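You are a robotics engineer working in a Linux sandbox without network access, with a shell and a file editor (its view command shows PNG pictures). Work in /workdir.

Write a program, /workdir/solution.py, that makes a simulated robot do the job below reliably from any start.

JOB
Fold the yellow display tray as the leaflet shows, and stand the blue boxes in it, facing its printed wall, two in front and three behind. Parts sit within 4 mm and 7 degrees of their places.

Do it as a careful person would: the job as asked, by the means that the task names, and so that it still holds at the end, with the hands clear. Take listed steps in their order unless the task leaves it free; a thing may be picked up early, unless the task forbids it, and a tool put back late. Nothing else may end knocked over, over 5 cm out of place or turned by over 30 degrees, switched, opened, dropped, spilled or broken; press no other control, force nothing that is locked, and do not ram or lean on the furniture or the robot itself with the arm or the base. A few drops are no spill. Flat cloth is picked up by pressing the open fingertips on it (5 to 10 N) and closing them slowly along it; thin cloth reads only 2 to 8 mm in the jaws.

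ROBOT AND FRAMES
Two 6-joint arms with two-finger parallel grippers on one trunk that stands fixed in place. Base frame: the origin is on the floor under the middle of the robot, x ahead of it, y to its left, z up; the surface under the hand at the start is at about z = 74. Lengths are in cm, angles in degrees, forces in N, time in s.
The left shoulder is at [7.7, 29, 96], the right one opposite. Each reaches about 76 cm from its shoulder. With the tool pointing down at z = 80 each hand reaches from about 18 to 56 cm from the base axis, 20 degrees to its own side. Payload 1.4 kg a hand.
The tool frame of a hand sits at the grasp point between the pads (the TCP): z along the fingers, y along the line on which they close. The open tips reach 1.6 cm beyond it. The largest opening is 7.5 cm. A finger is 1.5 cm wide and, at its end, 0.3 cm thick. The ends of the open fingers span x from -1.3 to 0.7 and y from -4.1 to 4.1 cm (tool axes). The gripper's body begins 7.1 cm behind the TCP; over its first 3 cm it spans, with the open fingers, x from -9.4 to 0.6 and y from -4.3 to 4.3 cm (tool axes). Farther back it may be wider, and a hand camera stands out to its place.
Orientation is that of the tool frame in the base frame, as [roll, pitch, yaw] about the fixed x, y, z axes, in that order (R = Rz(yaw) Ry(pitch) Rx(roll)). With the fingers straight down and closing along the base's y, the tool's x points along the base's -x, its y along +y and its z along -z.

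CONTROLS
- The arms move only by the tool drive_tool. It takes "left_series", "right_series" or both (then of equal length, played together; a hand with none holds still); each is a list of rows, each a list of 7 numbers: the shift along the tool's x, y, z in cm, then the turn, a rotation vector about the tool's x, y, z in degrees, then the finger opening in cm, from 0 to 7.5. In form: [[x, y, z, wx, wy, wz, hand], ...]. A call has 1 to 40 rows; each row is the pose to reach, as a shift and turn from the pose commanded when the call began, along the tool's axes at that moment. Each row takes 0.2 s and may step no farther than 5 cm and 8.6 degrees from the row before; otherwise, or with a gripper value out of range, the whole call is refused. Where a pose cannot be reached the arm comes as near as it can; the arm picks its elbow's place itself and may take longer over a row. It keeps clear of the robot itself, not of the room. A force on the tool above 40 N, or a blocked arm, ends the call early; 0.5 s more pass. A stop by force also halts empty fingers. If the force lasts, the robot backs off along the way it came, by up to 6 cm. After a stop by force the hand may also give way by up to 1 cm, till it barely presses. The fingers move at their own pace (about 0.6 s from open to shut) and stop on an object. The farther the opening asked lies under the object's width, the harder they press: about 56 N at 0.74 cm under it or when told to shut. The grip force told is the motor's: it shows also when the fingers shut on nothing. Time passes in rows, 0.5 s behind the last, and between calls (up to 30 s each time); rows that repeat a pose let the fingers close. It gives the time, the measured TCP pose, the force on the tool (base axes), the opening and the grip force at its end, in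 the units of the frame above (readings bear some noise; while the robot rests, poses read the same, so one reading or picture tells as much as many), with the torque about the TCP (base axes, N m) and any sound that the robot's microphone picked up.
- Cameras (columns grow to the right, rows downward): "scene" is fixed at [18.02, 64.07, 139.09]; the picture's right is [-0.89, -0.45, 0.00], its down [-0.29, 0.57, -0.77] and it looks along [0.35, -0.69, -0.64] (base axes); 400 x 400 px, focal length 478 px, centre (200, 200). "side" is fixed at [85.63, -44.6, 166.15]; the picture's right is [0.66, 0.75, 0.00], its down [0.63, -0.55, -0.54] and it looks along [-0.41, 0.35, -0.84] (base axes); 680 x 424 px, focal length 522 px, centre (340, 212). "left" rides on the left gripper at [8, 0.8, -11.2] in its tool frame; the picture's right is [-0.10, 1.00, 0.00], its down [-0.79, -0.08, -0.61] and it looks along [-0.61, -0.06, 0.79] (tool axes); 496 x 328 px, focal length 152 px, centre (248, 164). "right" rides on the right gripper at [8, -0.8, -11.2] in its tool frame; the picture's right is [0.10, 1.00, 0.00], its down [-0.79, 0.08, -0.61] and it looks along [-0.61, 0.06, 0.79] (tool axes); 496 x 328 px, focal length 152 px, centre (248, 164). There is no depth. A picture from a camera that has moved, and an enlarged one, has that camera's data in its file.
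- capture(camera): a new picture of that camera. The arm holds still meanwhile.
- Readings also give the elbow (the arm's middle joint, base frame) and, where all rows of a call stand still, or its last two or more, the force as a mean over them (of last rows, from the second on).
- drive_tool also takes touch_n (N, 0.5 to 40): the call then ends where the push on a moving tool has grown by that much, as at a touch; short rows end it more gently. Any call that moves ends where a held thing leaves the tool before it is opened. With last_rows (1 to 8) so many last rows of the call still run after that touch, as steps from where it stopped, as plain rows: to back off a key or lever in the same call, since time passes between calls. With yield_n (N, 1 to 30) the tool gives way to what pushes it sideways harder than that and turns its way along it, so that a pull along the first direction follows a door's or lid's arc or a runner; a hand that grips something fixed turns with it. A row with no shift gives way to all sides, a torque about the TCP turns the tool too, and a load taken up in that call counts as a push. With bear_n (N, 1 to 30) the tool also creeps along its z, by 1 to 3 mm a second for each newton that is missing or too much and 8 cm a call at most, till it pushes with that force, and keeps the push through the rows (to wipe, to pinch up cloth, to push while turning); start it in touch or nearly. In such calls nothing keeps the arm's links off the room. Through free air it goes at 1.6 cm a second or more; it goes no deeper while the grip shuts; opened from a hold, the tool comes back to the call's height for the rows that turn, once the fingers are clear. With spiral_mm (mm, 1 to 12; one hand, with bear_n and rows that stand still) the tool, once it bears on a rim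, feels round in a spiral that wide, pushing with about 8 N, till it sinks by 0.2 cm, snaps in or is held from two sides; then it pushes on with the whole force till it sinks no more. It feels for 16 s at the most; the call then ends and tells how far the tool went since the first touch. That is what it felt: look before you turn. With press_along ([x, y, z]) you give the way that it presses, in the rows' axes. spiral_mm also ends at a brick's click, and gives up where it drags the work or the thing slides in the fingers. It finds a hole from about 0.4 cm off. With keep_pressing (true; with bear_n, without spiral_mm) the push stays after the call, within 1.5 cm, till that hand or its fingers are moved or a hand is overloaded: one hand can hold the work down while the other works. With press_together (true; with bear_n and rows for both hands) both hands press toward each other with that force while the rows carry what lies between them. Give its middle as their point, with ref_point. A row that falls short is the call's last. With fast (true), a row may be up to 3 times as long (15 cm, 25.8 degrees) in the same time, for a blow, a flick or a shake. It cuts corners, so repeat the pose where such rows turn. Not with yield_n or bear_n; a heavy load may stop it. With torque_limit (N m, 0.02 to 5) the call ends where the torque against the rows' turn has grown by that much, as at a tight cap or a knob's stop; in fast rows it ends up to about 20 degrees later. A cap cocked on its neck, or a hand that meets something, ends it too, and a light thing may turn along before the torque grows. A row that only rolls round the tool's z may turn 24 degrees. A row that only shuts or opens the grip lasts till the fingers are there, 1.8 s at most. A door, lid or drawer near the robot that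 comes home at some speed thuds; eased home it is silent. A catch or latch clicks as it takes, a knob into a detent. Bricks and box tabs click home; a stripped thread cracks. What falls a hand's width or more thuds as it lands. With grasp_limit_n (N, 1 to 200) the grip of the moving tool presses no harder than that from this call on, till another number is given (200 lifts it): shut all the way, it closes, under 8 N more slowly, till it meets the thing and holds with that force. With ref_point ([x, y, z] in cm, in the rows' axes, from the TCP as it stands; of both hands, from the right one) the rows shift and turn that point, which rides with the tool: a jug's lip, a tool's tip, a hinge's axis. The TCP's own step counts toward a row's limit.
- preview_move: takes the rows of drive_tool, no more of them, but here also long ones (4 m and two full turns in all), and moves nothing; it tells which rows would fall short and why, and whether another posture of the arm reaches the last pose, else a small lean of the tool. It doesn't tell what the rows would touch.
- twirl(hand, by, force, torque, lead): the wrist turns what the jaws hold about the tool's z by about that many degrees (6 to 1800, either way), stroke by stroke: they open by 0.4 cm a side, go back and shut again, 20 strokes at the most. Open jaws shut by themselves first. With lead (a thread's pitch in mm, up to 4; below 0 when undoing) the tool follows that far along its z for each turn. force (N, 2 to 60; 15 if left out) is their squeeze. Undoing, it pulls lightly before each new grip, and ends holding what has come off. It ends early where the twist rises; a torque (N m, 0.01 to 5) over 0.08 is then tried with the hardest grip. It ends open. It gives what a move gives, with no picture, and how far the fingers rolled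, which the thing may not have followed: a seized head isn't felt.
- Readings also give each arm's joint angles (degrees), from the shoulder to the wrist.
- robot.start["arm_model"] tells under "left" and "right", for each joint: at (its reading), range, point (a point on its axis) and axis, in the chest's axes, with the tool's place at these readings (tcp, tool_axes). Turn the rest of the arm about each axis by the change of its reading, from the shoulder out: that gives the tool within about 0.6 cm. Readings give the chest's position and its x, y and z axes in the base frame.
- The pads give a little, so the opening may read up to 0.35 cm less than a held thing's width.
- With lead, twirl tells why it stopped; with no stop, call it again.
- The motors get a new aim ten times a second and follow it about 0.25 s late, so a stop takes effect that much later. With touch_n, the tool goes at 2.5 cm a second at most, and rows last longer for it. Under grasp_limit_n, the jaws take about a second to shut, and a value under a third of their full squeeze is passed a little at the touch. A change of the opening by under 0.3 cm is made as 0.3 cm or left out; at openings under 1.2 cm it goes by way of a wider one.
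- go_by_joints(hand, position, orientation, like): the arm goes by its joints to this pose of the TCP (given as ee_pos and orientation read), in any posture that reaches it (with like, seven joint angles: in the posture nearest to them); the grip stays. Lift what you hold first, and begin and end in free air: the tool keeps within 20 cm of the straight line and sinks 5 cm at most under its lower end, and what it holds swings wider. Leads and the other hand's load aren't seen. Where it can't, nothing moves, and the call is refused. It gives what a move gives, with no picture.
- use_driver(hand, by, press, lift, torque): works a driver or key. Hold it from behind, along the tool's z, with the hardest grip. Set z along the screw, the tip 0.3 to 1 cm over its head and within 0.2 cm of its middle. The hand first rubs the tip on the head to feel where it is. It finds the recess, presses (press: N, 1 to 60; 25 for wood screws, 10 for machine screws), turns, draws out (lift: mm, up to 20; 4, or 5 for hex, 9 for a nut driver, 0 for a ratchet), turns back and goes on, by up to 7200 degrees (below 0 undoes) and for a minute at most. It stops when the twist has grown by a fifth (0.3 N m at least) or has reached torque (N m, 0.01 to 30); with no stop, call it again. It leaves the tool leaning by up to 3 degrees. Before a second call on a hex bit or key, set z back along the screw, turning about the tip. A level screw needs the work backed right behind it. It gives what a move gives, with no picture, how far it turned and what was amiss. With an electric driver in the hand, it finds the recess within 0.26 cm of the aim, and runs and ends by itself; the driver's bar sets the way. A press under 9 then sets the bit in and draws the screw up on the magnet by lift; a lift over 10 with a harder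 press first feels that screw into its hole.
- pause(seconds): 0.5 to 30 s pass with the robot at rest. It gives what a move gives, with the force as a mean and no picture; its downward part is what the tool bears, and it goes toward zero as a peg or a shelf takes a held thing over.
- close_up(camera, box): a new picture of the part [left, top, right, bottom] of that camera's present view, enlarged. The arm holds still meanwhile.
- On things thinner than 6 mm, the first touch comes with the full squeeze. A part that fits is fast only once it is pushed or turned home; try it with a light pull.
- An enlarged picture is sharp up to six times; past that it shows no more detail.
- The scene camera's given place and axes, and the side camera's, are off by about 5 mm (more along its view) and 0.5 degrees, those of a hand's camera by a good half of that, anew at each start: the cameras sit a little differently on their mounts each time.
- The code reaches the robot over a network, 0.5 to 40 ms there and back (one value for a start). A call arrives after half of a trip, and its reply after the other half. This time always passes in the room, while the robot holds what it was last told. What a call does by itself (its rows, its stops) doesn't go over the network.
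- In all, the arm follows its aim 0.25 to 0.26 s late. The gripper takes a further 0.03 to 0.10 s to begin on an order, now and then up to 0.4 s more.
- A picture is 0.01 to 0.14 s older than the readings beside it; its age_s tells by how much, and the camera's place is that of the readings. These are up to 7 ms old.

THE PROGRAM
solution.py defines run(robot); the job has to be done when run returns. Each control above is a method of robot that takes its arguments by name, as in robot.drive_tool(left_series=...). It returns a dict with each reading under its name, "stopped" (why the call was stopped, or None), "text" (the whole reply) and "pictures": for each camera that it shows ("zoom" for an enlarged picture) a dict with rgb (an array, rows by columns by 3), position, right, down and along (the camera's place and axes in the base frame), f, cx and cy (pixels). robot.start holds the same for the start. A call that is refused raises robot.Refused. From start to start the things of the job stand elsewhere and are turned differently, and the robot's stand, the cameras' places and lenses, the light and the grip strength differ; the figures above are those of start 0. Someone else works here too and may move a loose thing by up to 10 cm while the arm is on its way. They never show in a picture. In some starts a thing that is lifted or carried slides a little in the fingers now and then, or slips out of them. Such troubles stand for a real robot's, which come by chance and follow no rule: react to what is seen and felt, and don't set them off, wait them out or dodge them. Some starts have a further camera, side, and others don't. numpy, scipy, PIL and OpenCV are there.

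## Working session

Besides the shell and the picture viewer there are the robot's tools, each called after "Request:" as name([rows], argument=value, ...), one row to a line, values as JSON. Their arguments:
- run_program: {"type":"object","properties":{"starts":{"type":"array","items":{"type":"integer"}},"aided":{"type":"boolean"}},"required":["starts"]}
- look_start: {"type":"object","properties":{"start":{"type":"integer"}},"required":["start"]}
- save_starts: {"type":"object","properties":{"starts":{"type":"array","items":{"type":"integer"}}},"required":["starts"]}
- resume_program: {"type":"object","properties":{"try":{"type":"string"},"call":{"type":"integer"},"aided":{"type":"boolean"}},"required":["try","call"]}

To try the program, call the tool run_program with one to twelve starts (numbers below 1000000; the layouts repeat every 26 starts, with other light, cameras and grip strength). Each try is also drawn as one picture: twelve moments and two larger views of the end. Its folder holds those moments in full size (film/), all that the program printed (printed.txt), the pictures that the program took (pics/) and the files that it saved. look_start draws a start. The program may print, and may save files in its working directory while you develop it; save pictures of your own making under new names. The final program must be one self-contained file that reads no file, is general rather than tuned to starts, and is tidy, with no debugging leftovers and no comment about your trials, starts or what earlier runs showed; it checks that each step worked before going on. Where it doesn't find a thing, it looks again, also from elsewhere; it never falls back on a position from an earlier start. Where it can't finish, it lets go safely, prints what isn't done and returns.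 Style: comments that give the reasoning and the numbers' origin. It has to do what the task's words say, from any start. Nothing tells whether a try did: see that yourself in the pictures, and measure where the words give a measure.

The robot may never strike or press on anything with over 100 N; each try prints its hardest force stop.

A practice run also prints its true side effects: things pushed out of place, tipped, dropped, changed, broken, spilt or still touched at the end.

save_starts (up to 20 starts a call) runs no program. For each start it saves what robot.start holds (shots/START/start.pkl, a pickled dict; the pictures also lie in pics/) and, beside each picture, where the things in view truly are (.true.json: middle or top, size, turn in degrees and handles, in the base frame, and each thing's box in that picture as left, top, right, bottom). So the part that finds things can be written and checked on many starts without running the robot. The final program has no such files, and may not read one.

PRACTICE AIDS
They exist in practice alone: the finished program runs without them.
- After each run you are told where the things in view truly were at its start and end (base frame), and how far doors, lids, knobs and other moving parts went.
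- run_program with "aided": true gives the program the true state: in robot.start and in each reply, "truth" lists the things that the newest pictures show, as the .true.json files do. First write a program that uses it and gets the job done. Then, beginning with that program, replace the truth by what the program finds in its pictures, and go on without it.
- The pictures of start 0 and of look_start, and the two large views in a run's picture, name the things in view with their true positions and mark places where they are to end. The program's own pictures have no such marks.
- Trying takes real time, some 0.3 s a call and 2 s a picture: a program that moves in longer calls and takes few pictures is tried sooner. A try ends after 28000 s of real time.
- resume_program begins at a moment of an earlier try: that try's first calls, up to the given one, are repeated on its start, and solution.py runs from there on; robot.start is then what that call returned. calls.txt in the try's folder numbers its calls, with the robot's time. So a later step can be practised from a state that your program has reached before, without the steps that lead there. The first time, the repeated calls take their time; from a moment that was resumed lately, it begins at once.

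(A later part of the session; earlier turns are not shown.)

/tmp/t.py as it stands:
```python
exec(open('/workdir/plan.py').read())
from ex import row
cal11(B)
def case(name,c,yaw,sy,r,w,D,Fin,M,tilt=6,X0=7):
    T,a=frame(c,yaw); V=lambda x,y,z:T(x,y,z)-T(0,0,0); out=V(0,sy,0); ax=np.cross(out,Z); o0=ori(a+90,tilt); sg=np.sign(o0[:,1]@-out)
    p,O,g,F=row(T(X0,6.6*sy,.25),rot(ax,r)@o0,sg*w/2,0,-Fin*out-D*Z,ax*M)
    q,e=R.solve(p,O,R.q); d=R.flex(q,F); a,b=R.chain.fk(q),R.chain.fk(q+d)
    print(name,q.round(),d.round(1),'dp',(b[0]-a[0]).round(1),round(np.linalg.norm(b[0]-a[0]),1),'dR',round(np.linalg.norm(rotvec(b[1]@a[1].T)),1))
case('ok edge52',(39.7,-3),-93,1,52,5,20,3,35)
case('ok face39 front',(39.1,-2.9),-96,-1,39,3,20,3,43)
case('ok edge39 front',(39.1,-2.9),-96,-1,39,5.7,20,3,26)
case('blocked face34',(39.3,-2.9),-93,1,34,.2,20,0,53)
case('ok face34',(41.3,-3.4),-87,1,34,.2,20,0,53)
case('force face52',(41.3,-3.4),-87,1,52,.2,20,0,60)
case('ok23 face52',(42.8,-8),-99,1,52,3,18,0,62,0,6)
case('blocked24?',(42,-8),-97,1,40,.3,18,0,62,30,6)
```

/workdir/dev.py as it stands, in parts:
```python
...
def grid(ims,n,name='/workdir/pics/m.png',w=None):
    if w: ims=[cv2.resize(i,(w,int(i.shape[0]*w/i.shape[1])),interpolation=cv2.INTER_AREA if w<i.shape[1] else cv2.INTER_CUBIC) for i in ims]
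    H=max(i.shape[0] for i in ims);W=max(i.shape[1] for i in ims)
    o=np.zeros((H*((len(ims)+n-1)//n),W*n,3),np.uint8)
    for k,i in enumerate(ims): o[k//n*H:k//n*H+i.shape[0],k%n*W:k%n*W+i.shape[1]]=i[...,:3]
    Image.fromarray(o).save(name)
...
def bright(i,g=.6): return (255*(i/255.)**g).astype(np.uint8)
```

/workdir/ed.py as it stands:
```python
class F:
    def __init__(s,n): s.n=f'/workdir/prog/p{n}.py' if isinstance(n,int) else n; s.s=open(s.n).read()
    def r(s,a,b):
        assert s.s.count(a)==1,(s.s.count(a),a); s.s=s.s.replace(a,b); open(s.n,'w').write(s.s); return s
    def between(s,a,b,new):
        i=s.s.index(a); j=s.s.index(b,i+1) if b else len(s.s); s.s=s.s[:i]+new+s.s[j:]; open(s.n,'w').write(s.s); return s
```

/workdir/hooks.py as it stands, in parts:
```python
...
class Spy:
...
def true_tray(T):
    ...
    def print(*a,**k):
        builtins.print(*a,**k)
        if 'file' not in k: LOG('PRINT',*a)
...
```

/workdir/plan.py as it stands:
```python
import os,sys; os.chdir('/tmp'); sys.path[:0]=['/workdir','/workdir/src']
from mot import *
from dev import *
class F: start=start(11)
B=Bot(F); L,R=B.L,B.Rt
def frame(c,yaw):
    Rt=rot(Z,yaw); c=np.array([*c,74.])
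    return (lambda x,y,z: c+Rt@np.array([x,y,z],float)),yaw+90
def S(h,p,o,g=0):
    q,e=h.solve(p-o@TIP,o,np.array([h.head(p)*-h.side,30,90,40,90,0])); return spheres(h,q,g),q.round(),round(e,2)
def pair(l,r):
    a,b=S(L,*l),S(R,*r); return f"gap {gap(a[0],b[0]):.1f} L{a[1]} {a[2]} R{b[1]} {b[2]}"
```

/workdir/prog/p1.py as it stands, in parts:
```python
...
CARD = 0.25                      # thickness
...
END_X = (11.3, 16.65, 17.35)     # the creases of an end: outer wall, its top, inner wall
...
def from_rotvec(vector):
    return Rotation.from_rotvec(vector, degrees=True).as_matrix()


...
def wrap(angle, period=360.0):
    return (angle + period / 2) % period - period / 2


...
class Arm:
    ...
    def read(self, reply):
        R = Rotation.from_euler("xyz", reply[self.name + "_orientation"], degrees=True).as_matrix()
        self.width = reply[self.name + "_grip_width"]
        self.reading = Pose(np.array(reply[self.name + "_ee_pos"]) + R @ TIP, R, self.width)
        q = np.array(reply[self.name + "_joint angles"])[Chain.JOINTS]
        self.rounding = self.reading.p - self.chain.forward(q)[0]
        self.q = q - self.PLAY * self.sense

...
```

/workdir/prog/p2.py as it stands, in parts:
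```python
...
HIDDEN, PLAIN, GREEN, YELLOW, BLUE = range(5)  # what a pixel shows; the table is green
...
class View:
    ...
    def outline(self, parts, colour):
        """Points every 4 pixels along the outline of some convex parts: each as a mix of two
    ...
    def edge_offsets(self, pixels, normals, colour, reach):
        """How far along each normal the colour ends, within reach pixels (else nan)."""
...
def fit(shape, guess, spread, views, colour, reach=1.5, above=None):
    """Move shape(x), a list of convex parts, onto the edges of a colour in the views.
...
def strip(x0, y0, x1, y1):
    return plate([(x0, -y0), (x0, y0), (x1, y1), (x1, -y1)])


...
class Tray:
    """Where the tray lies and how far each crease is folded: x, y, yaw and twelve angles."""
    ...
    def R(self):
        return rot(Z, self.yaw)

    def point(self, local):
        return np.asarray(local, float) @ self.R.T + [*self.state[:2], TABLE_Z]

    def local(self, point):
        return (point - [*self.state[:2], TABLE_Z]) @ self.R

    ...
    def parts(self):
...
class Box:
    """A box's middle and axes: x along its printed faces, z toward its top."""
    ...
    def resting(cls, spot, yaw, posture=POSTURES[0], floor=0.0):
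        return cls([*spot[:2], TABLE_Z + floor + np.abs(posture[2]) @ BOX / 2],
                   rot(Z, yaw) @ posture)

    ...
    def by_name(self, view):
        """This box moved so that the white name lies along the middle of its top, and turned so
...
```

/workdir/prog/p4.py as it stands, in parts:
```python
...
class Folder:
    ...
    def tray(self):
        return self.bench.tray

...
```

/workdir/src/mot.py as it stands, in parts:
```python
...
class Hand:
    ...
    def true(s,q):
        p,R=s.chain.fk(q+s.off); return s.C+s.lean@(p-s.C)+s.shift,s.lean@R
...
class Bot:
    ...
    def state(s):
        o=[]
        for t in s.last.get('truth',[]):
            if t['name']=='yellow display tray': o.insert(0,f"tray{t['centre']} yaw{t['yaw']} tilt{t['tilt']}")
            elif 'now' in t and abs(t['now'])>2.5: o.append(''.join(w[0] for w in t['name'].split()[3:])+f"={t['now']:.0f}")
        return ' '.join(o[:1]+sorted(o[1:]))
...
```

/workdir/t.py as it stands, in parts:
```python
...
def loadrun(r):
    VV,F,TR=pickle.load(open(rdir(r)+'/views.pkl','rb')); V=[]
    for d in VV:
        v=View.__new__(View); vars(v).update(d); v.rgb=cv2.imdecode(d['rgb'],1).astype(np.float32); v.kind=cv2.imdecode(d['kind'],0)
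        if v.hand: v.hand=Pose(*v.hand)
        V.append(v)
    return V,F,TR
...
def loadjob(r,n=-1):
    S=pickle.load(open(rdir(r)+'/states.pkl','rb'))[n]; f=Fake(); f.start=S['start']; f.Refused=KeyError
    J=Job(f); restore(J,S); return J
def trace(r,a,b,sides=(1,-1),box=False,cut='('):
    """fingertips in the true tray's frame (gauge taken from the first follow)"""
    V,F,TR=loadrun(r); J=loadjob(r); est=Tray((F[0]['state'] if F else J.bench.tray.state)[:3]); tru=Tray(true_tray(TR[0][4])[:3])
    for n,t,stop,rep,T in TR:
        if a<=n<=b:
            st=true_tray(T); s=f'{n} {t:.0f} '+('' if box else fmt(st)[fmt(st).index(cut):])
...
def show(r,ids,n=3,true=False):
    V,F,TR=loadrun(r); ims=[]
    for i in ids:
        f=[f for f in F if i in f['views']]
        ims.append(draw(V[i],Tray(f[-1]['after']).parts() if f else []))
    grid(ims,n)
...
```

```bash
cd /workdir && export OMP_NUM_THREADS=1 OPENBLAS_NUM_THREADS=1 && python3 -c "
from t import *
trace('074_start0',395,420,(1,),cut='R')
" | sed 's/L [-0-9]* [-0-9]* [-0-9]* //' | cut -c1-70; python3 -c "
from t import *
trace('074_start0',448,475,(-1,),cut='L')
" | cut -c1-70
```

```text
395 804 R -0 0 21 | [21.7 -0.1  0.6] w0.00 F[-1 -6  2] 
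396 805 R 4 9 41 | [19.1 -0.   1.4] w0.00 F[ 2 -4  0] 
397 806 R 12 10 42 | [18.2 -0.1  2.6] w0.00 F[ 3 -2 -3] 
398 807 R 26 7 32 | [18.  -0.1  4.9] w0.00 F[-1 -1 -4] 
399 808 R 41 7 32 | [16.6 -0.2  7. ] w0.00 F[-1 -2 -4] 
400 810 R 59 7 32 | [14.2 -0.1  8.3] w0.00 F[-2 -2 -2] 
401 811 R 80 7 32 | [11.   0.   8.8] w0.00 F[-2 -3 -2] 
402 812 R 55 3 26 | [15.5 -0.3  7.4] w0.00 F[-3  1  0] 
403 814 R 43 2 23 | [18.9 -0.1  4.7] w4.55 F[-2  0  2] 
404 815 R 46 2 23 | [17.9 -0.1  3.8] w4.55 F[ 3 -1  0] 
405 816 R 65 2 23 | [16.  -0.2  5. ] w4.55 F[ 1 -1 -2] 
406 817 R 76 2 23 | [14.7 -0.2  5.4] w4.55 F[ 3 -2 -1] 
407 818 R 85 2 23 | [13.5 -0.1  5.7] w4.55 F[ 3 -2 -1] 
408 818 R 90 5 27 | [12.6 -0.3  5.7] w4.55 F[ 2 -4  0] 
409 819 R 91 24 42 | [11.9 -0.3  5.2] w4.55 F[-1 -8  5] 
410 820 R 91 47 42 | [11.  -0.3  4.9] w4.55 F[-3 -4  4] 
411 821 R 90 73 43 | [10.2 -0.1  3.7] w4.58 F[-3 -1  3] 
412 823 R 90 92 45 | [ 9.7 -0.   2.3] w3.87 F[-3 -3  2] 
413 824 R 90 99 54 | [10.3  0.1  1.8] w2.78 F[0 1 4] 
414 825 R 89 97 62 | [10.5  0.1  1.8] w2.21 F[ 3  4 -1] 
415 826 R 89 86 79 | [10.7  0.1  1.9] w1.82 F[ 3  2 -1] 
416 827 R 89 85 81 | [10.6 -0.   2.2] w1.77 F[-2 -1 -5] 
417 828 R 90 70 110 | [11. -0.  2.] w0.88 F[ 0  0 -1] 
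418 830 R 90 73 107 | [11.  -0.   1.9] w0.91 F[-4 -3 11] 
419 832 R 90 73 107 | [11.1  0.1  2. ] w0.91 F[-1 -1 -2] 
420 833 R 90 74 104 | [11.5 -0.1  1.9] w3.51 F[ 3  2 -1] 
448 876 L -0 1 21 | [-21.3  -0.5   0.4] w0.00 F[2 4 2] 
449 877 L -0 8 38 | [-19.6  -0.2   0.9] w0.00 F[2 6 1] 
450 878 L 8 10 42 | [-18.5  -0.3   2.3] w0.00 F[ 1  3 -1] 
451 879 L 22 8 33 | [-17.9  -0.2   4.7] w0.00 F[ 0  1 -3] 
452 880 L 39 8 33 | [-16.4  -0.2   6.7] w0.00 F[ 0  2 -3] 
453 882 L 58 8 34 | [-14.   -0.1   8. ] w0.00 F[ 3  2 -2] 
454 883 L 82 7 30 | [-10.8  -0.2   8.4] w0.00 F[-2  2  0] 
455 884 L 54 3 24 | [-15.4  -0.4   7. ] w0.00 F[0 0 0] 
456 886 L 41 2 22 | [-18.8  -0.3   4.3] w4.63 F[ 1 -1  0] 
457 887 L 44 2 22 | [-18.   -0.3   3.6] w4.63 F[-2  2  2] 
458 888 L 65 2 22 | [-15.8  -0.3   4.8] w4.63 F[-1  1 -2] 
459 889 L 76 2 22 | [-14.6  -0.1   5.3] w4.60 F[ 2  1 -3] 
460 890 L 84 2 22 | [-13.6  -0.    5.7] w4.63 F[ 2  1 -2] 
461 891 L 90 6 25 | [-12.5   0.    5.6] w4.60 F[-1  3  2] 
462 892 L 91 24 40 | [-11.8  -0.    5.2] w4.60 F[-1  6  5] 
463 892 L 90 54 40 | [-10.9  -0.1   4.6] w4.63 F[-3  3  6] 
464 894 L 90 82 41 | [-9.9 -0.1  3.3] w4.34 F[0 0 3] 
465 895 L 88 98 45 | [-9.7 -0.1  2. ] w3.74 F[-5  3  3] 
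466 896 L 89 98 57 | [-10.1   0.1   1.3] w2.81 F[-1 -2  4] 
467 897 L 89 96 64 | [-10.2   0.1   1.4] w2.34 F[ 3 -3  0] 
468 898 L 89 82 85 | [-10.5   0.1   1.5] w1.82 F[-1 -2 -1] 
469 899 L 90 70 109 | [-10.8  -0.    1.8] w1.01 F[-2  1 -5] 
470 900 L 90 74 106 | [-10.9  -0.1   1.6] w0.86 F[-4  3 -2] 
471 902 L 90 76 104 | [-10.8  -0.1   1.4] w0.91 F[-2  3 11] 
472 904 L 90 76 104 | [-10.9   0.1   1.5] w0.91 F[-4  3  5] 
473 905 L 90 77 102 | [-11.9  -0.4   0.5] w3.51 F[ 2 -2 -2] 
474 908 L 90 77 102 | [-11.5   0.   11.5] w3.51 F[-1  0 -1] 
475 910 L 90 77 - | [-17.1  -1.6  13.8] w0.08 F[ 2 -2  1] 
```

```bash
cd /workdir && export OMP_NUM_THREADS=1 OPENBLAS_NUM_THREADS=1; python3 -c "
from t import *
show('074_start0',[9,10,21,29,33,38],3)
"
```

```text
(no output)
```

View /workdir/pics/m.png

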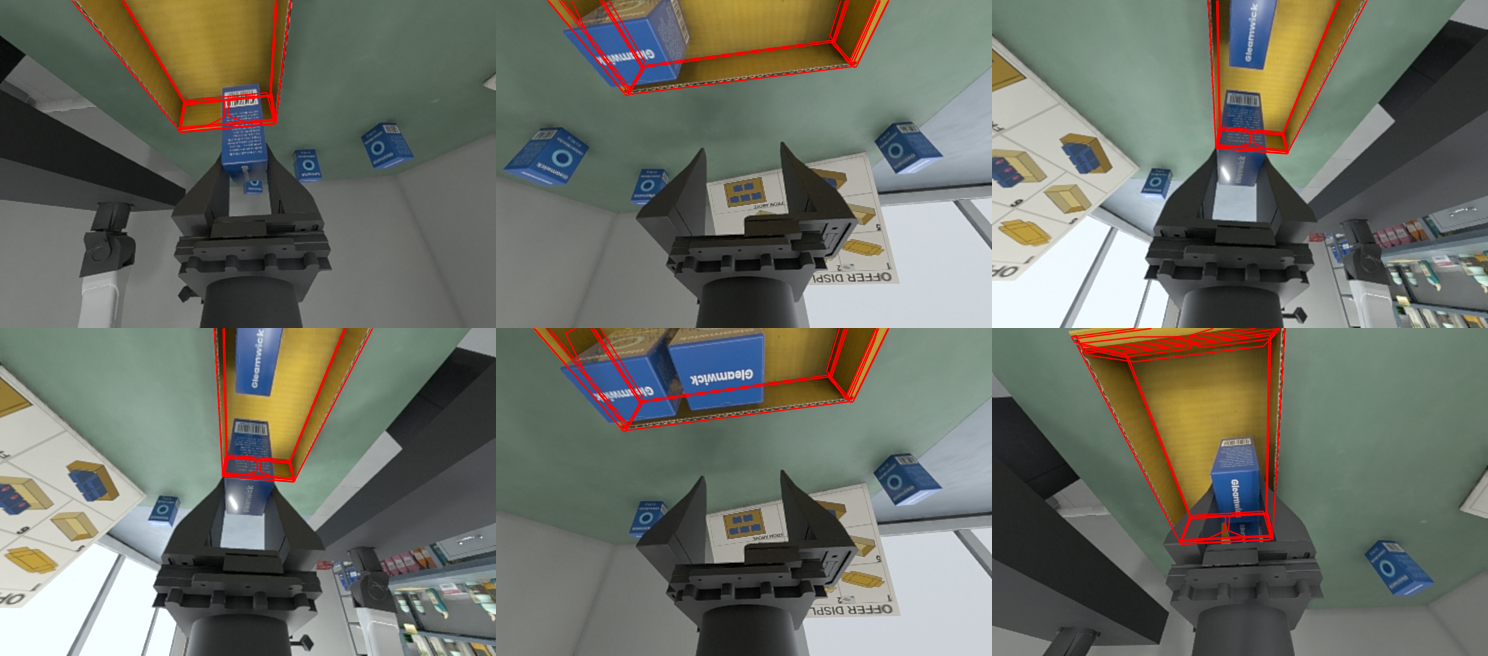

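```bash
cd /workdir && export OMP_NUM_THREADS=1 OPENBLAS_NUM_THREADS=1 && cat > t10.py <<'E'
from t import *
def part_table(runs):
    acc={}
    for r in runs:
        V,F,TR=loadrun(r)
        for n,t,stop,rep,T in TR:
            st=true_tray(T)
            if np.isnan(st[0]) or np.nanmax(np.abs(st[3:]-90))>3: continue
            for x in T:
                if x['name'].startswith('yellow'): acc.setdefault(x['name'][20:],[]).append(Tray(st[:3]).local(np.array(x['centre'])))
    return {k:np.mean(v,0) for k,v in acc.items()}
if __name__=='__main__':
    for k,v in part_table(['074_start0','067_start2']).items(): print(k,v)
    V,F,TR=loadrun('074_start0'); print([x for x in V[33].truth if 'back wall' in x['name'] or 'cistern' in x['name']][:2])
E
python3 t10.py
```

```text
 [0.  0.  0.1]
left wall top [-11.    -0.08   5.49]
right inner wall [10.7  -0.01  2.89]
left inner wall [-10.6   -0.08   2.8 ]
left outer wall [-11.31  -0.09   2.8 ]
right outer wall [11.4   0.01  2.8 ]
right front ear [11.05 -3.87  2.7 ]
right wall top [11.08  0.    5.5 ]
left front ear [-10.96  -3.87   2.7 ]
left back ear [-10.97   3.82   2.7 ]
right back ear [11.04  3.8   2.7 ]
front wall [ 0.02 -6.99  2.8 ]
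back wall [-0.02  6.91  2.8 ]
[{'name': 'cistern block box', 'centre': [62.1, 27.5, 78.1], 'size': [5.4, 3.6, 8.2], 'yaw': -2.0, 'tilt': 0, 'foot_top_z': [74.0, 82.2]}, {'name': 'cistern block box', 'centre': [40.3, -8.4, 78.4], 'size': [5.4, 3.6, 8.2], 'yaw': -91.0, 'tilt': 0, 'foot_top_z': [74.3, 82.5]}]
```

```bash
cd /workdir && export OMP_NUM_THREADS=1 OPENBLAS_NUM_THREADS=1 && cat >> t.py <<'E'
def fine_tray(T):
    """locked tray's true pose from all its parts"""
    A=[];B=[]
    for x in T:
        n=x['name']
        if not n.startswith('yellow'): continue
        w=n[20:]; sx=1 if 'right' in w else -1; sy=1 if 'back' in w else -1
        A.append((0,0) if not w else (11*sx,3.84*sy) if 'ear' in w else (11.04*sx,0) if 'top' in w else (10.65*sx,0) if 'inner' in w else (11.35*sx,0) if 'outer' in w else (0,6.95*sy)); B.append(x['centre'][:2])
    a,b=np.array(A)@[1,1j],np.array(B)@[1,1j]; r=((b-b.mean())*np.conj(a-a.mean())).sum(); r/=abs(r); c=b.mean()-r*a.mean()
    return Tray([c.real,c.imag,np.degrees(np.angle(r))])
def fine_boxes(T):
    tr=fine_tray(T)
    return [(tr.local(np.array(t['centre'])),wrap(t['yaw']-tr.yaw),t.get('tilt',0)) for t in T if t['name']=='cistern block box']
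E
cat > t10.py <<'E'
from t import *
V,F,TR=loadrun('074_start0')
def rigid(tray,x,parts=None):
    m=tray.point((0,0,0)); return [(p-m)@from_rotvec(x[3:6]).T+m+x[:3] for p in parts or tray.parts()]
for f in F:
    if f['views'][0]<9 or len(f['views'])>1: continue
    v=V[f['views'][0]]; tr=Tray(f['after']); true=fine_tray(v.truth); s=f"v{f['views'][0]} arm{v.arm:2d} cam {tr.local(v.origin).round(0)} "
    for spread in ([1,1,.001,.001,.001,3],[1,1,.2,.3,.3,3]):
        r=fit(lambda x:rigid(tr,x),np.zeros(6),spread,[v],YELLOW,1.0)
        d=(tr.point((0,0,0))+r.x[:3]-true.point((0,0,0)))@true.R
        s+=f'| {d} {r.x[3:5]} {tr.yaw+r.x[5]-true.yaw:.1f} sh {r.share:.2f} '
    print(s,np.sqrt(np.diag(r.covariance))[:3])
E
python3 t10.py
```

```text
v9 arm-1 cam [-6.  4. 19.] | [ 0.08 -1.39  0.  ] [-0.  0.] 1.9 sh 0.82 | [-0.03 -0.83  0.11] [-0.07  0.02] -0.1 sh 0.60  [0.17 0.12 0.1 ]
v10 arm-1 cam [-1. -1. 20.] | [-0.1  -1.07  0.  ] [-0. -0.] 0.9 sh 0.78 | [-0.1  -1.11  0.06] [-0.01 -0.04] 0.7 sh 0.71  [0.03 0.04 0.04]
v12 arm 1 cam [14.  4. 20.] | [-0.02 -1.05  0.  ] [-0.  0.] 1.0 sh 0.88 | [-0.   -0.96  0.18] [0.07 0.05] 0.8 sh 0.95  [0.04 0.02 0.05]
v13 arm 1 cam [ 1. -0. 21.] | [-0.06 -1.13  0.  ] [ 0. -0.] 0.7 sh 0.70 | [-0.03 -1.16  0.05] [ 0.   -0.02] 0.7 sh 0.72  [0.03 0.04 0.04]
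v15 arm 1 cam [14.  4. 19.] | [-0.01 -1.08  0.  ] [-0.  0.] 1.0 sh 0.88 | [ 0.   -1.    0.17] [0.08 0.05] 0.9 sh 0.94  [0.03 0.02 0.05]
v16 arm 1 cam [ 1. -0. 21.] | [-0.04 -1.15  0.  ] [ 0. -0.] 0.7 sh 0.81 | [-0.04 -1.16  0.03] [ 0.   -0.02] 0.7 sh 0.82  [0.03 0.04 0.04]
v18 arm 1 cam [15.  4. 19.] | [-0.   -1.03  0.  ] [-0.  0.] 1.0 sh 0.90 | [ 0.02 -0.94  0.18] [0.08 0.05] 0.8 sh 0.95  [0.03 0.02 0.05]
v19 arm 1 cam [ 1. -0. 21.] | [-0.1  -1.12  0.  ] [ 0. -0.] 0.6 sh 0.74 | [-0.01 -1.16  0.11] [ 0.01 -0.04] 0.7 sh 0.74  [0.04 0.06 0.06]
v21 arm 1 cam [11.  4. 25.] | [-0.43 -1.08  0.  ] [0. 0.] 0.8 sh 0.72 | [-0.17 -0.99  0.33] [0.07 0.05] 1.2 sh 0.80  [0.03 0.14 0.06]
v29 arm 1 cam [11.  4. 26.] | [-0.38 -1.02  0.  ] [0. 0.] 0.7 sh 0.74 | [-0.07 -0.95  0.32] [-0.02  0.05] 1.3 sh 0.85  [0.03 0.14 0.05]
v30 arm 1 cam [ 1. -0. 21.] | [-0.14 -1.09  0.  ] [ 0. -0.] 0.5 sh 0.74 | [-0.03 -1.14  0.12] [ 0.01 -0.05] 0.6 sh 0.74  [0.04 0.06 0.06]
v32 arm-1 cam [-8.  4. 20.] | [-0.33 -1.24  0.  ] [0. 0.] 0.5 sh 0.55 | [-0.32 -1.07  0.26] [-0.15  0.04] 0.9 sh 0.87  [0.02 0.03 0.03]
v33 arm-1 cam [-1. -1. 20.] | [-0.15 -0.95  0.  ] [-0. -0.] 1.2 sh 0.67 | [-0.15 -1.04  0.09] [-0.01 -0.03] 0.8 sh 0.71  [0.03 0.04 0.04]
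v35 arm 1 cam [14.  4. 20.] | [-0.07 -1.03  0.  ] [-0.  0.] 1.0 sh 0.85 | [-0.04 -0.93  0.17] [0.1  0.06] 0.8 sh 0.97  [0.04 0.02 0.05]
v36 arm 1 cam [ 1. -0. 21.] | [-0.08 -1.11  0.  ] [ 0. -0.] 0.8 sh 0.70 | [ 0.04 -1.19  0.16] [ 0.01 -0.04] 0.7 sh 0.70  [0.04 0.05 0.06]
v38 arm-1 cam [-8.  4. 20.] | [ 0.04 -1.25  0.  ] [0. 0.] 0.3 sh 0.57 | [-0.31 -1.12  0.23] [-0.2   0.04] 0.7 sh 0.86  [0.02 0.05 0.03]
v39 arm-1 cam [-1. -1. 20.] | [-0.08 -0.85  0.  ] [-0. -0.] 1.9 sh 0.53 | [-0.09 -0.92  0.06] [-0.01 -0.03] 1.5 sh 0.56  [0.04 0.05 0.04]
v45 arm 1 cam [ 8.  4. 20.] | [-0.28 -1.05  0.  ] [0. 0.] 1.1 sh 0.80 | [-0.07 -0.95  0.13] [0.25 0.02] 0.9 sh 0.93  [0.02 0.11 0.03]
v46 arm 1 cam [ 1. -0. 20.] | [-0.13 -1.12  0.  ] [ 0. -0.] 0.6 sh 0.69 | [ 0.06 -1.19  0.19] [ 0.01 -0.08] 0.7 sh 0.76  [0.04 0.05 0.06]
```

```bash
cd /workdir && export OMP_NUM_THREADS=1 OPENBLAS_NUM_THREADS=1 && cat >> t.py <<'E'
def edges(v,parts,box,S=3,colour=YELLOW,reach=4):
    l,t_,r,b=box; im=cv2.resize(bright(v.rgb,.8),None,fx=S,fy=S,interpolation=cv2.INTER_CUBIC)
    a,b_,tt,px,n=v.outline(parts,colour); m=v.edge_offsets(px,n,colour,np.full(len(px),reach))
    for p,nn,mm in zip(px,n,m):
        cv2.circle(im,tuple(np.round((p+.5)*S-.5).astype(int)),1,(255,0,0),-1)
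        if not np.isnan(mm): cv2.circle(im,tuple(np.round((p+nn*mm+.5)*S-.5).astype(int)),1,(0,255,255),-1)
    return im[t_*S:b*S,l*S:r*S]
E
python3 -c "
from t import *
V,F,TR=loadrun('074_start0'); A={f['views'][0]:Tray(f['after']) for f in F}
grid([edges(V[12],A[12].parts(),(190,0,400,215),3),edges(V[38],A[38].parts(),(70,0,310,215),3)],2)
"
```

```text
(no output)
```

View /workdir/pics/m.png

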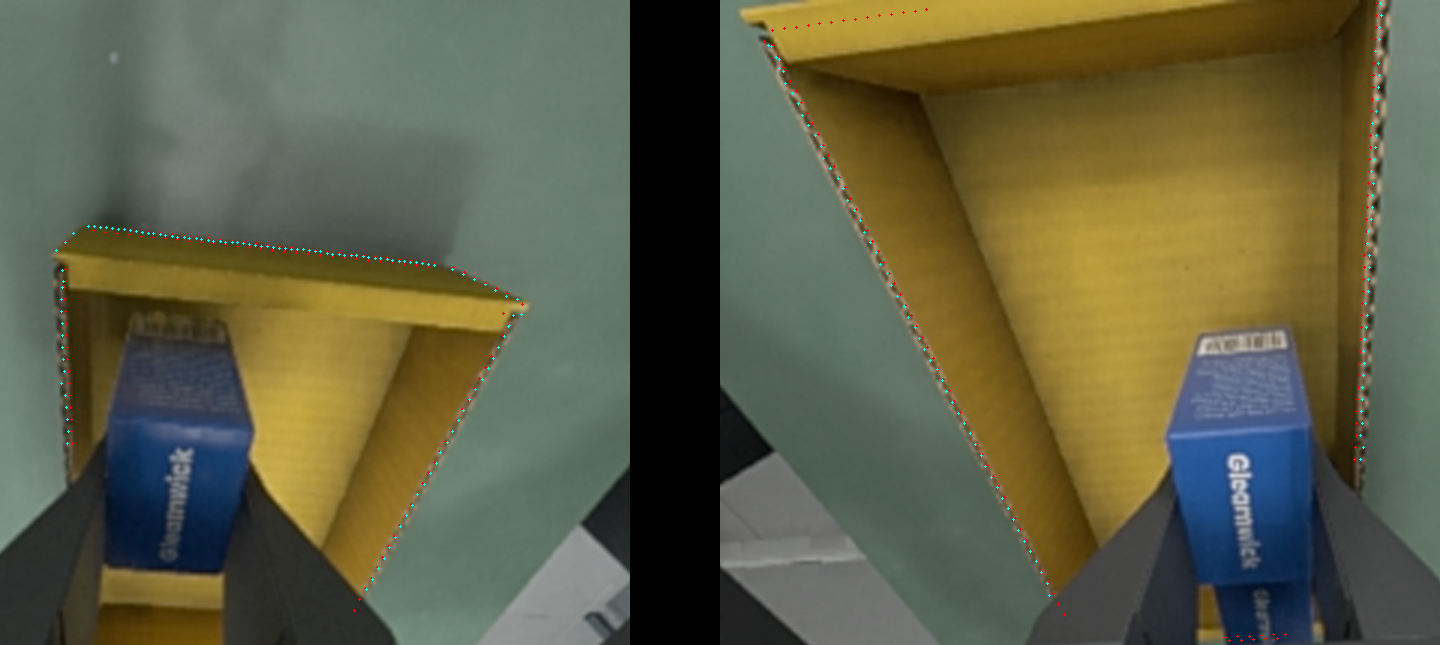

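```bash
cd /workdir && export OMP_NUM_THREADS=1 OPENBLAS_NUM_THREADS=1 && python3 - <<'E'
from ed import F
F(2).r('''    END = [strip(END_X[0], 7.1, END_X[1], 7.1), strip(END_X[1], 6.7, END_X[2], 6.7),
''','''    END = [strip(END_X[0], 7.1, END_X[1], 7.1),
           strip(END_X[1] - CARD / 2, 6.7, END_X[2] + CARD / 2, 6.7),  # it covers both walls' ends
''')
E
cat > t10.py <<'E'
from t import *
V,F,TR=loadrun('074_start0')
def rigid(tray,x,parts=None):
    m=tray.point((0,0,0)); return [(p-m)@from_rotvec(x[3:6]).T+m+x[:3] for p in parts or tray.parts()]
for f in F:
    if f['views'][0]<9 or len(f['views'])>1: continue
    v=V[f['views'][0]]; tr=Tray(f['after']); tr.state[3:5]=88.5; tr.state[[9,12]]=89.3; true=fine_tray(v.truth); s=f"v{f['views'][0]} arm{v.arm:2d} X{tr.local(v.origin)[0]:3.0f} "
    for spread in ([1,1,.001,.001,.001,3],[1,1,.15,.1,.1,3]):
        r=fit(lambda x:rigid(tr,x),np.zeros(6),spread,[v],YELLOW,.6)
        d=(tr.point((0,0,0))+r.x[:3]-true.point((0,0,0)))@true.R
        s+=f'| {d} {tr.yaw+r.x[5]-true.yaw:.1f} sh {r.share:.2f} '
        t2=Tray(tr.state[:3]+r.x[[0,1,5]])
        for p,yaw,tilt in fine_boxes(v.truth):
            if abs(p[0])<10 and abs(p[1])<6 and p[2]<4.6 and abs(tr.local(v.origin)[0])<3:
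                b=Box.resting(t2.point(p),t2.yaw,floor=CARD+r.x[2]).by_name(v)
                if b: s+=f' e{(t2.local(b.middle)-p)[:2]}'
    print(s)
E
python3 t10.py
```

```text
v9 arm-1 X -6 | [ 0.02 -0.79  0.  ] -0.3 sh 0.70 | [ 0.02 -0.8   0.02] -0.0 sh 0.59 
v10 arm-1 X -1 | [ 0.06 -1.21  0.  ] 0.9 sh 0.76  e[-0.18  0.08]| [-0.05 -1.1  -0.19] 1.1 sh 0.89  e[0.06 0.01]
v12 arm 1 X 14 | [-0.03 -0.98 -0.  ] 0.7 sh 0.92 | [-0.04 -1.01 -0.08] 0.7 sh 0.91 
v13 arm 1 X  1 | [ 0.15 -1.25  0.  ] 1.0 sh 0.78  e[-0.25  0.  ]| [-0.03 -1.16 -0.2 ] 1.0 sh 0.84  e[ 0.01 -0.02]
v15 arm 1 X 14 | [-0.01 -1.02 -0.  ] 0.7 sh 0.96 | [-0.03 -1.05 -0.08] 0.7 sh 0.95 
v16 arm 1 X  1 | [ 0.14 -1.27  0.  ] 0.8 sh 0.87  e[-0.25  0.08]| [-0.03 -1.17 -0.21] 0.8 sh 0.96  e[0.02 0.04]
v18 arm 1 X 15 | [-0.01 -0.96 -0.  ] 0.6 sh 0.95 | [-0.02 -0.99 -0.05] 0.7 sh 0.96 
v19 arm 1 X  1 | [ 0.09 -1.25  0.  ] 0.7 sh 0.85  e[-0.24  0.09]| [ 0.11 -1.24 -0.  ] 0.8 sh 0.86  e[-0.25  0.06]
v21 arm 1 X 11 | [-0.39 -1.05 -0.  ] 1.3 sh 0.79 | [-0.42 -1.06 -0.03] 1.3 sh 0.79 
v29 arm 1 X 11 | [-0.28 -1.02 -0.  ] 1.2 sh 0.77 | [-0.37 -1.02 -0.03] 1.2 sh 0.82 
v30 arm 1 X  1 | [ 0.07 -1.22  0.  ] 0.6 sh 0.88  e[-0.26  0.05] e[-0.2   0.05]| [ 0.09 -1.24  0.03] 0.6 sh 0.88  e[-0.3   0.05] e[-0.21  0.06]
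v32 arm-1 X -8 | [-0.29 -1.14 -0.  ] 0.9 sh 0.91 | [-0.49 -1.16 -0.03] 0.8 sh 0.91 
v33 arm-1 X -1 | [ 0.  -1.1 -0. ] 1.2 sh 0.60  e[-0.1  -0.08] e[-0.14 -0.01]| [-0.11 -1.   -0.16] 1.3 sh 0.71  e[ 0.11 -0.13] e[-0.01 -0.05]
v35 arm 1 X 14 | [-0.07 -0.93 -0.  ] 0.7 sh 0.92 | [-0.08 -0.96 -0.06] 0.7 sh 0.92 
v36 arm 1 X  1 | [ 0.1  -1.25  0.  ] 0.7 sh 0.84  e[-0.24  0.14] e[-0.25  0.06]| [ 0.08 -1.26 -0.01] 0.6 sh 0.86  e[-0.22  0.18] e[-0.23  0.07]
v38 arm-1 X -8 | [ 0.04 -1.18 -0.  ] 0.8 sh 0.78 | [ 0.06 -1.2  -0.06] 0.8 sh 0.79 
v39 arm-1 X -1 | [ 0.04 -1.04 -0.  ] 1.4 sh 0.45  e[-0.08 -0.09] e[-0.11 -0.07]| [-0.07 -0.93 -0.17] 1.5 sh 0.68  e[ 0.14 -0.15] e[ 0.02 -0.12]
v45 arm 1 X  8 | [-0.15 -0.95 -0.  ] 1.1 sh 0.71 | [-0.53 -1.04 -0.16] 0.8 sh 0.88 
v46 arm 1 X  1 | [ 0.06 -1.26 -0.  ] 0.5 sh 0.88  e[-0.16  0.12] e[-0.14  0.13]| [-0.01 -1.18 -0.11] 0.7 sh 0.86  e[-0.02  0.05] e[-0.07  0.08]
```

```bash
cd /workdir && export OMP_NUM_THREADS=1 OPENBLAS_NUM_THREADS=1 && python3 - <<'E'
from ed import F
F(2).r('''    END = [strip(END_X[0], 7.1, END_X[1], 7.1),
           strip(END_X[1] - CARD / 2, 6.7, END_X[2] + CARD / 2, 6.7),  # it covers both walls' ends
''','''    END = [strip(END_X[0], 7.1, END_X[1], 7.1), strip(END_X[1], 6.7, END_X[2], 6.7),
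''')
E
cat > t11.py <<'E'
from t import *
def btrace(r,a,b,sx):
    V,F,TR=loadrun(r); J=loadjob(r); arm=J.bench.arms[sx]; ref=None
    for n,t,stop,rep,T in TR:
        if a<=n<=b:
            arm.sense*=0; arm.read(rep); h=arm.now
            x=min([x for x in T if x['name'].startswith('cis')],key=lambda x:np.linalg.norm(x['centre']-h.p)); tr=fine_tray(T)
            print(n,'tip',h.p-[0,0,74],'z',h.R[:,2].round(3),f'w{arm.width:.2f}','box',x['centre'],x['yaw'],x['tilt'],'d',(x['centre']-h.p),'tray',tr.state[:3])
if __name__=='__main__':
    btrace('074_start0',519,532,1); print(); btrace('074_start0',627,648,-1)
E
python3 t11.py
```

```text
519 tip [39.44 -8.79  9.45] z [ 0.    0.01 -1.  ] w4.71 box [40.3, -8.7, 78.4] -90.0 0 d [ 0.86  0.09 -5.05] tray [ 37.36  -1.63 -90.89]
520 tip [39.5  -8.7   5.69] z [ 0.    0.01 -1.  ] w4.71 box [40.3, -8.7, 78.4] -90.0 0 d [ 0.8   0.   -1.29] tray [ 37.36  -1.63 -90.89]
521 tip [39.37 -8.74  5.43] z [-0.    0.01 -1.  ] w3.59 box [40.4, -8.7, 78.4] -90.0 1 d [ 1.03  0.04 -1.03] tray [ 37.36  -1.63 -90.89]
522 tip [39.38 -8.86 12.54] z [-0.01  0.   -1.  ] w3.59 box [40.4, -8.7, 85.4] -90.0 1 d [ 1.02  0.16 -1.14] tray [ 37.36  -1.63 -90.84]
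523 tip [39.33 -8.06  7.27] z [-0.    0.01 -1.  ] w3.59 box [40.4, -8.1, 80.2] -91.0 0 d [ 1.07 -0.04 -1.07] tray [ 37.36  -1.63 -90.84]
525 tip [39.53 -8.21  7.19] z [ 0.    0.01 -1.  ] w3.59 box [40.5, -8.1, 80.1] -91.0 0 d [ 0.97  0.11 -1.09] tray [ 37.36  -1.63 -90.84]
526 tip [39.45 -8.3   6.52] z [ 0.    0.01 -1.  ] w3.59 box [40.5, -8.2, 79.5] -91.0 0 d [ 1.05  0.1  -1.02] tray [ 37.36  -1.63 -90.84]
527 tip [39.46 -8.39  6.31] z [ 0.    0.01 -1.  ] w3.59 box [40.4, -8.3, 79.3] -91.0 0 d [ 0.94  0.09 -1.01] tray [ 37.36  -1.63 -90.84]
528 tip [39.4  -8.45  5.55] z [-0.    0.01 -1.  ] w3.59 box [40.4, -8.3, 78.5] -91.0 1 d [ 1.    0.15 -1.05] tray [ 37.36  -1.63 -90.84]
529 tip [39.29 -8.52  5.58] z [-0.01  0.   -1.  ] w3.59 box [40.3, -8.4, 78.5] -91.0 1 d [ 1.01  0.12 -1.08] tray [ 37.36  -1.63 -90.84]
530 tip [39.39 -8.4   5.67] z [-0.01  0.   -1.  ] w3.59 box [40.4, -8.3, 78.6] -91.0 1 d [ 1.01  0.1  -1.07] tray [ 37.36  -1.63 -90.84]
531 tip [39.45 -8.36  5.24] z [-0.    0.01 -1.  ] w4.68 box [40.6, -8.1, 78.4] -91.0 0 d [ 1.15  0.26 -0.84] tray [ 37.36  -1.63 -90.84]
532 tip [39.44 -8.42 11.35] z [-0.01  0.   -1.  ] w7.49 box [40.6, -8.1, 78.4] -91.0 0 d [ 1.16  0.32 -6.95] tray [ 37.36  -1.63 -90.84]

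627 tip [39.38 -1.03  9.39] z [-0.    0.03 -1.  ] w4.65 box [40.6, -1.3, 78.4] -91.0 0 d [ 1.22 -0.27 -4.99] tray [ 37.36  -1.64 -90.85]
628 tip [39.26 -1.02  5.2 ] z [ 0.    0.03 -1.  ] w4.65 box [40.6, -1.3, 78.4] -91.0 0 d [ 1.34 -0.28 -0.8 ] tray [ 37.36  -1.64 -90.85]
629 tip [39.26 -1.09  4.99] z [ 0.    0.02 -1.  ] w3.59 box [40.5, -1.3, 78.4] -92.0 0 d [ 1.24 -0.21 -0.59] tray [ 37.36  -1.64 -90.85]
630 tip [39.12 -0.82  6.22] z [-0.01  0.04 -1.  ] w3.59 box [40.2, -1.1, 79.4] -92.0 1 d [ 1.08 -0.28 -0.82] tray [ 37.36  -1.64 -90.85]
631 tip [39.13 -1.39  6.53] z [-0.    0.02 -1.  ] w3.59 box [40.4, -1.5, 79.9] -91.0 0 d [ 1.27 -0.11 -0.63] tray [ 37.36  -1.64 -90.85]
633 tip [38.93 -1.6   6.35] z [ 0.    0.02 -1.  ] w3.59 box [40.2, -1.7, 79.6] -91.0 0 d [ 1.27 -0.1  -0.75] tray [ 37.36  -1.64 -90.85]
634 tip [38.93 -1.65  5.35] z [ 0.    0.02 -1.  ] w3.59 box [40.2, -1.7, 78.8] -91.0 0 d [ 1.27 -0.05 -0.55] tray [ 37.36  -1.64 -90.85]
635 tip [38.84 -1.39  5.48] z [-0.01  0.03 -1.  ] w3.59 box [40.1, -1.6, 78.8] -92.0 0 d [ 1.26 -0.21 -0.68] tray [ 37.36  -1.64 -90.85]
636 tip [39.16 -1.79  6.02] z [-0.    0.02 -1.  ] w3.59 box [40.4, -2.0, 79.4] -92.0 0 d [ 1.24 -0.21 -0.62] tray [ 37.36  -1.64 -90.85]
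637 tip [39.07 -1.53  5.65] z [-0.01  0.03 -1.  ] w3.59 box [40.2, -1.7, 78.9] -92.0 0 d [ 1.13 -0.17 -0.75] tray [ 37.36  -1.64 -90.85]
638 tip [38.94 -1.52  5.92] z [-0.01  0.03 -1.  ] w3.59 box [40.2, -1.7, 79.2] -92.0 1 d [ 1.26 -0.18 -0.72] tray [ 37.36  -1.64 -90.85]
639 tip [39.02 -1.54  5.03] z [-0.    0.02 -1.  ] w3.59 box [40.2, -1.7, 78.4] -92.0 0 d [ 1.18 -0.16 -0.63] tray [ 37.36  -1.64 -90.85]
640 tip [38.97 -1.51  5.27] z [-0.01  0.03 -1.  ] w3.59 box [40.2, -1.7, 78.6] -92.0 0 d [ 1.23 -0.19 -0.67] tray [ 37.36  -1.64 -90.85]
641 tip [39.09 -1.68  5.39] z [-0.    0.02 -1.  ] w3.59 box [40.3, -1.9, 78.7] -92.0 0 d [ 1.21 -0.22 -0.69] tray [ 37.36  -1.64 -90.85]
642 tip [39.12 -1.68  5.42] z [-0.    0.02 -1.  ] w3.59 box [40.3, -1.9, 78.8] -92.0 0 d [ 1.18 -0.22 -0.62] tray [ 37.36  -1.64 -90.85]
643 tip [39.13 -1.72  5.42] z [-0.    0.02 -1.  ] w3.59 box [40.3, -1.9, 78.8] -92.0 0 d [ 1.17 -0.18 -0.62] tray [ 37.36  -1.64 -90.85]
644 tip [39.07 -1.61  5.13] z [-0.    0.02 -1.  ] w3.59 box [40.2, -1.8, 78.4] -92.0 0 d [ 1.13 -0.19 -0.73] tray [ 37.36  -1.64 -90.85]
645 tip [39.01 -1.53  5.16] z [-0.01  0.03 -1.  ] w3.59 box [40.2, -1.7, 78.4] -92.0 0 d [ 1.19 -0.17 -0.76] tray [ 37.36  -1.64 -90.85]
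646 tip [39.03 -1.57  5.11] z [-0.01  0.03 -1.  ] w3.59 box [40.2, -1.7, 78.4] -92.0 0 d [ 1.17 -0.13 -0.71] tray [ 37.36  -1.64 -90.85]
647 tip [38.9  -1.61  4.65] z [-0.01  0.02 -1.  ] w4.68 box [40.2, -1.8, 78.4] -92.0 0 d [ 1.3  -0.19 -0.25] tray [ 37.36  -1.64 -90.85]
648 tip [39.05 -1.49 10.96] z [-0.    0.02 -1.  ] w7.49 box [40.2, -1.8, 78.4] -92.0 0 d [ 1.15 -0.31 -6.56] tray [ 37.36  -1.64 -90.85]
```

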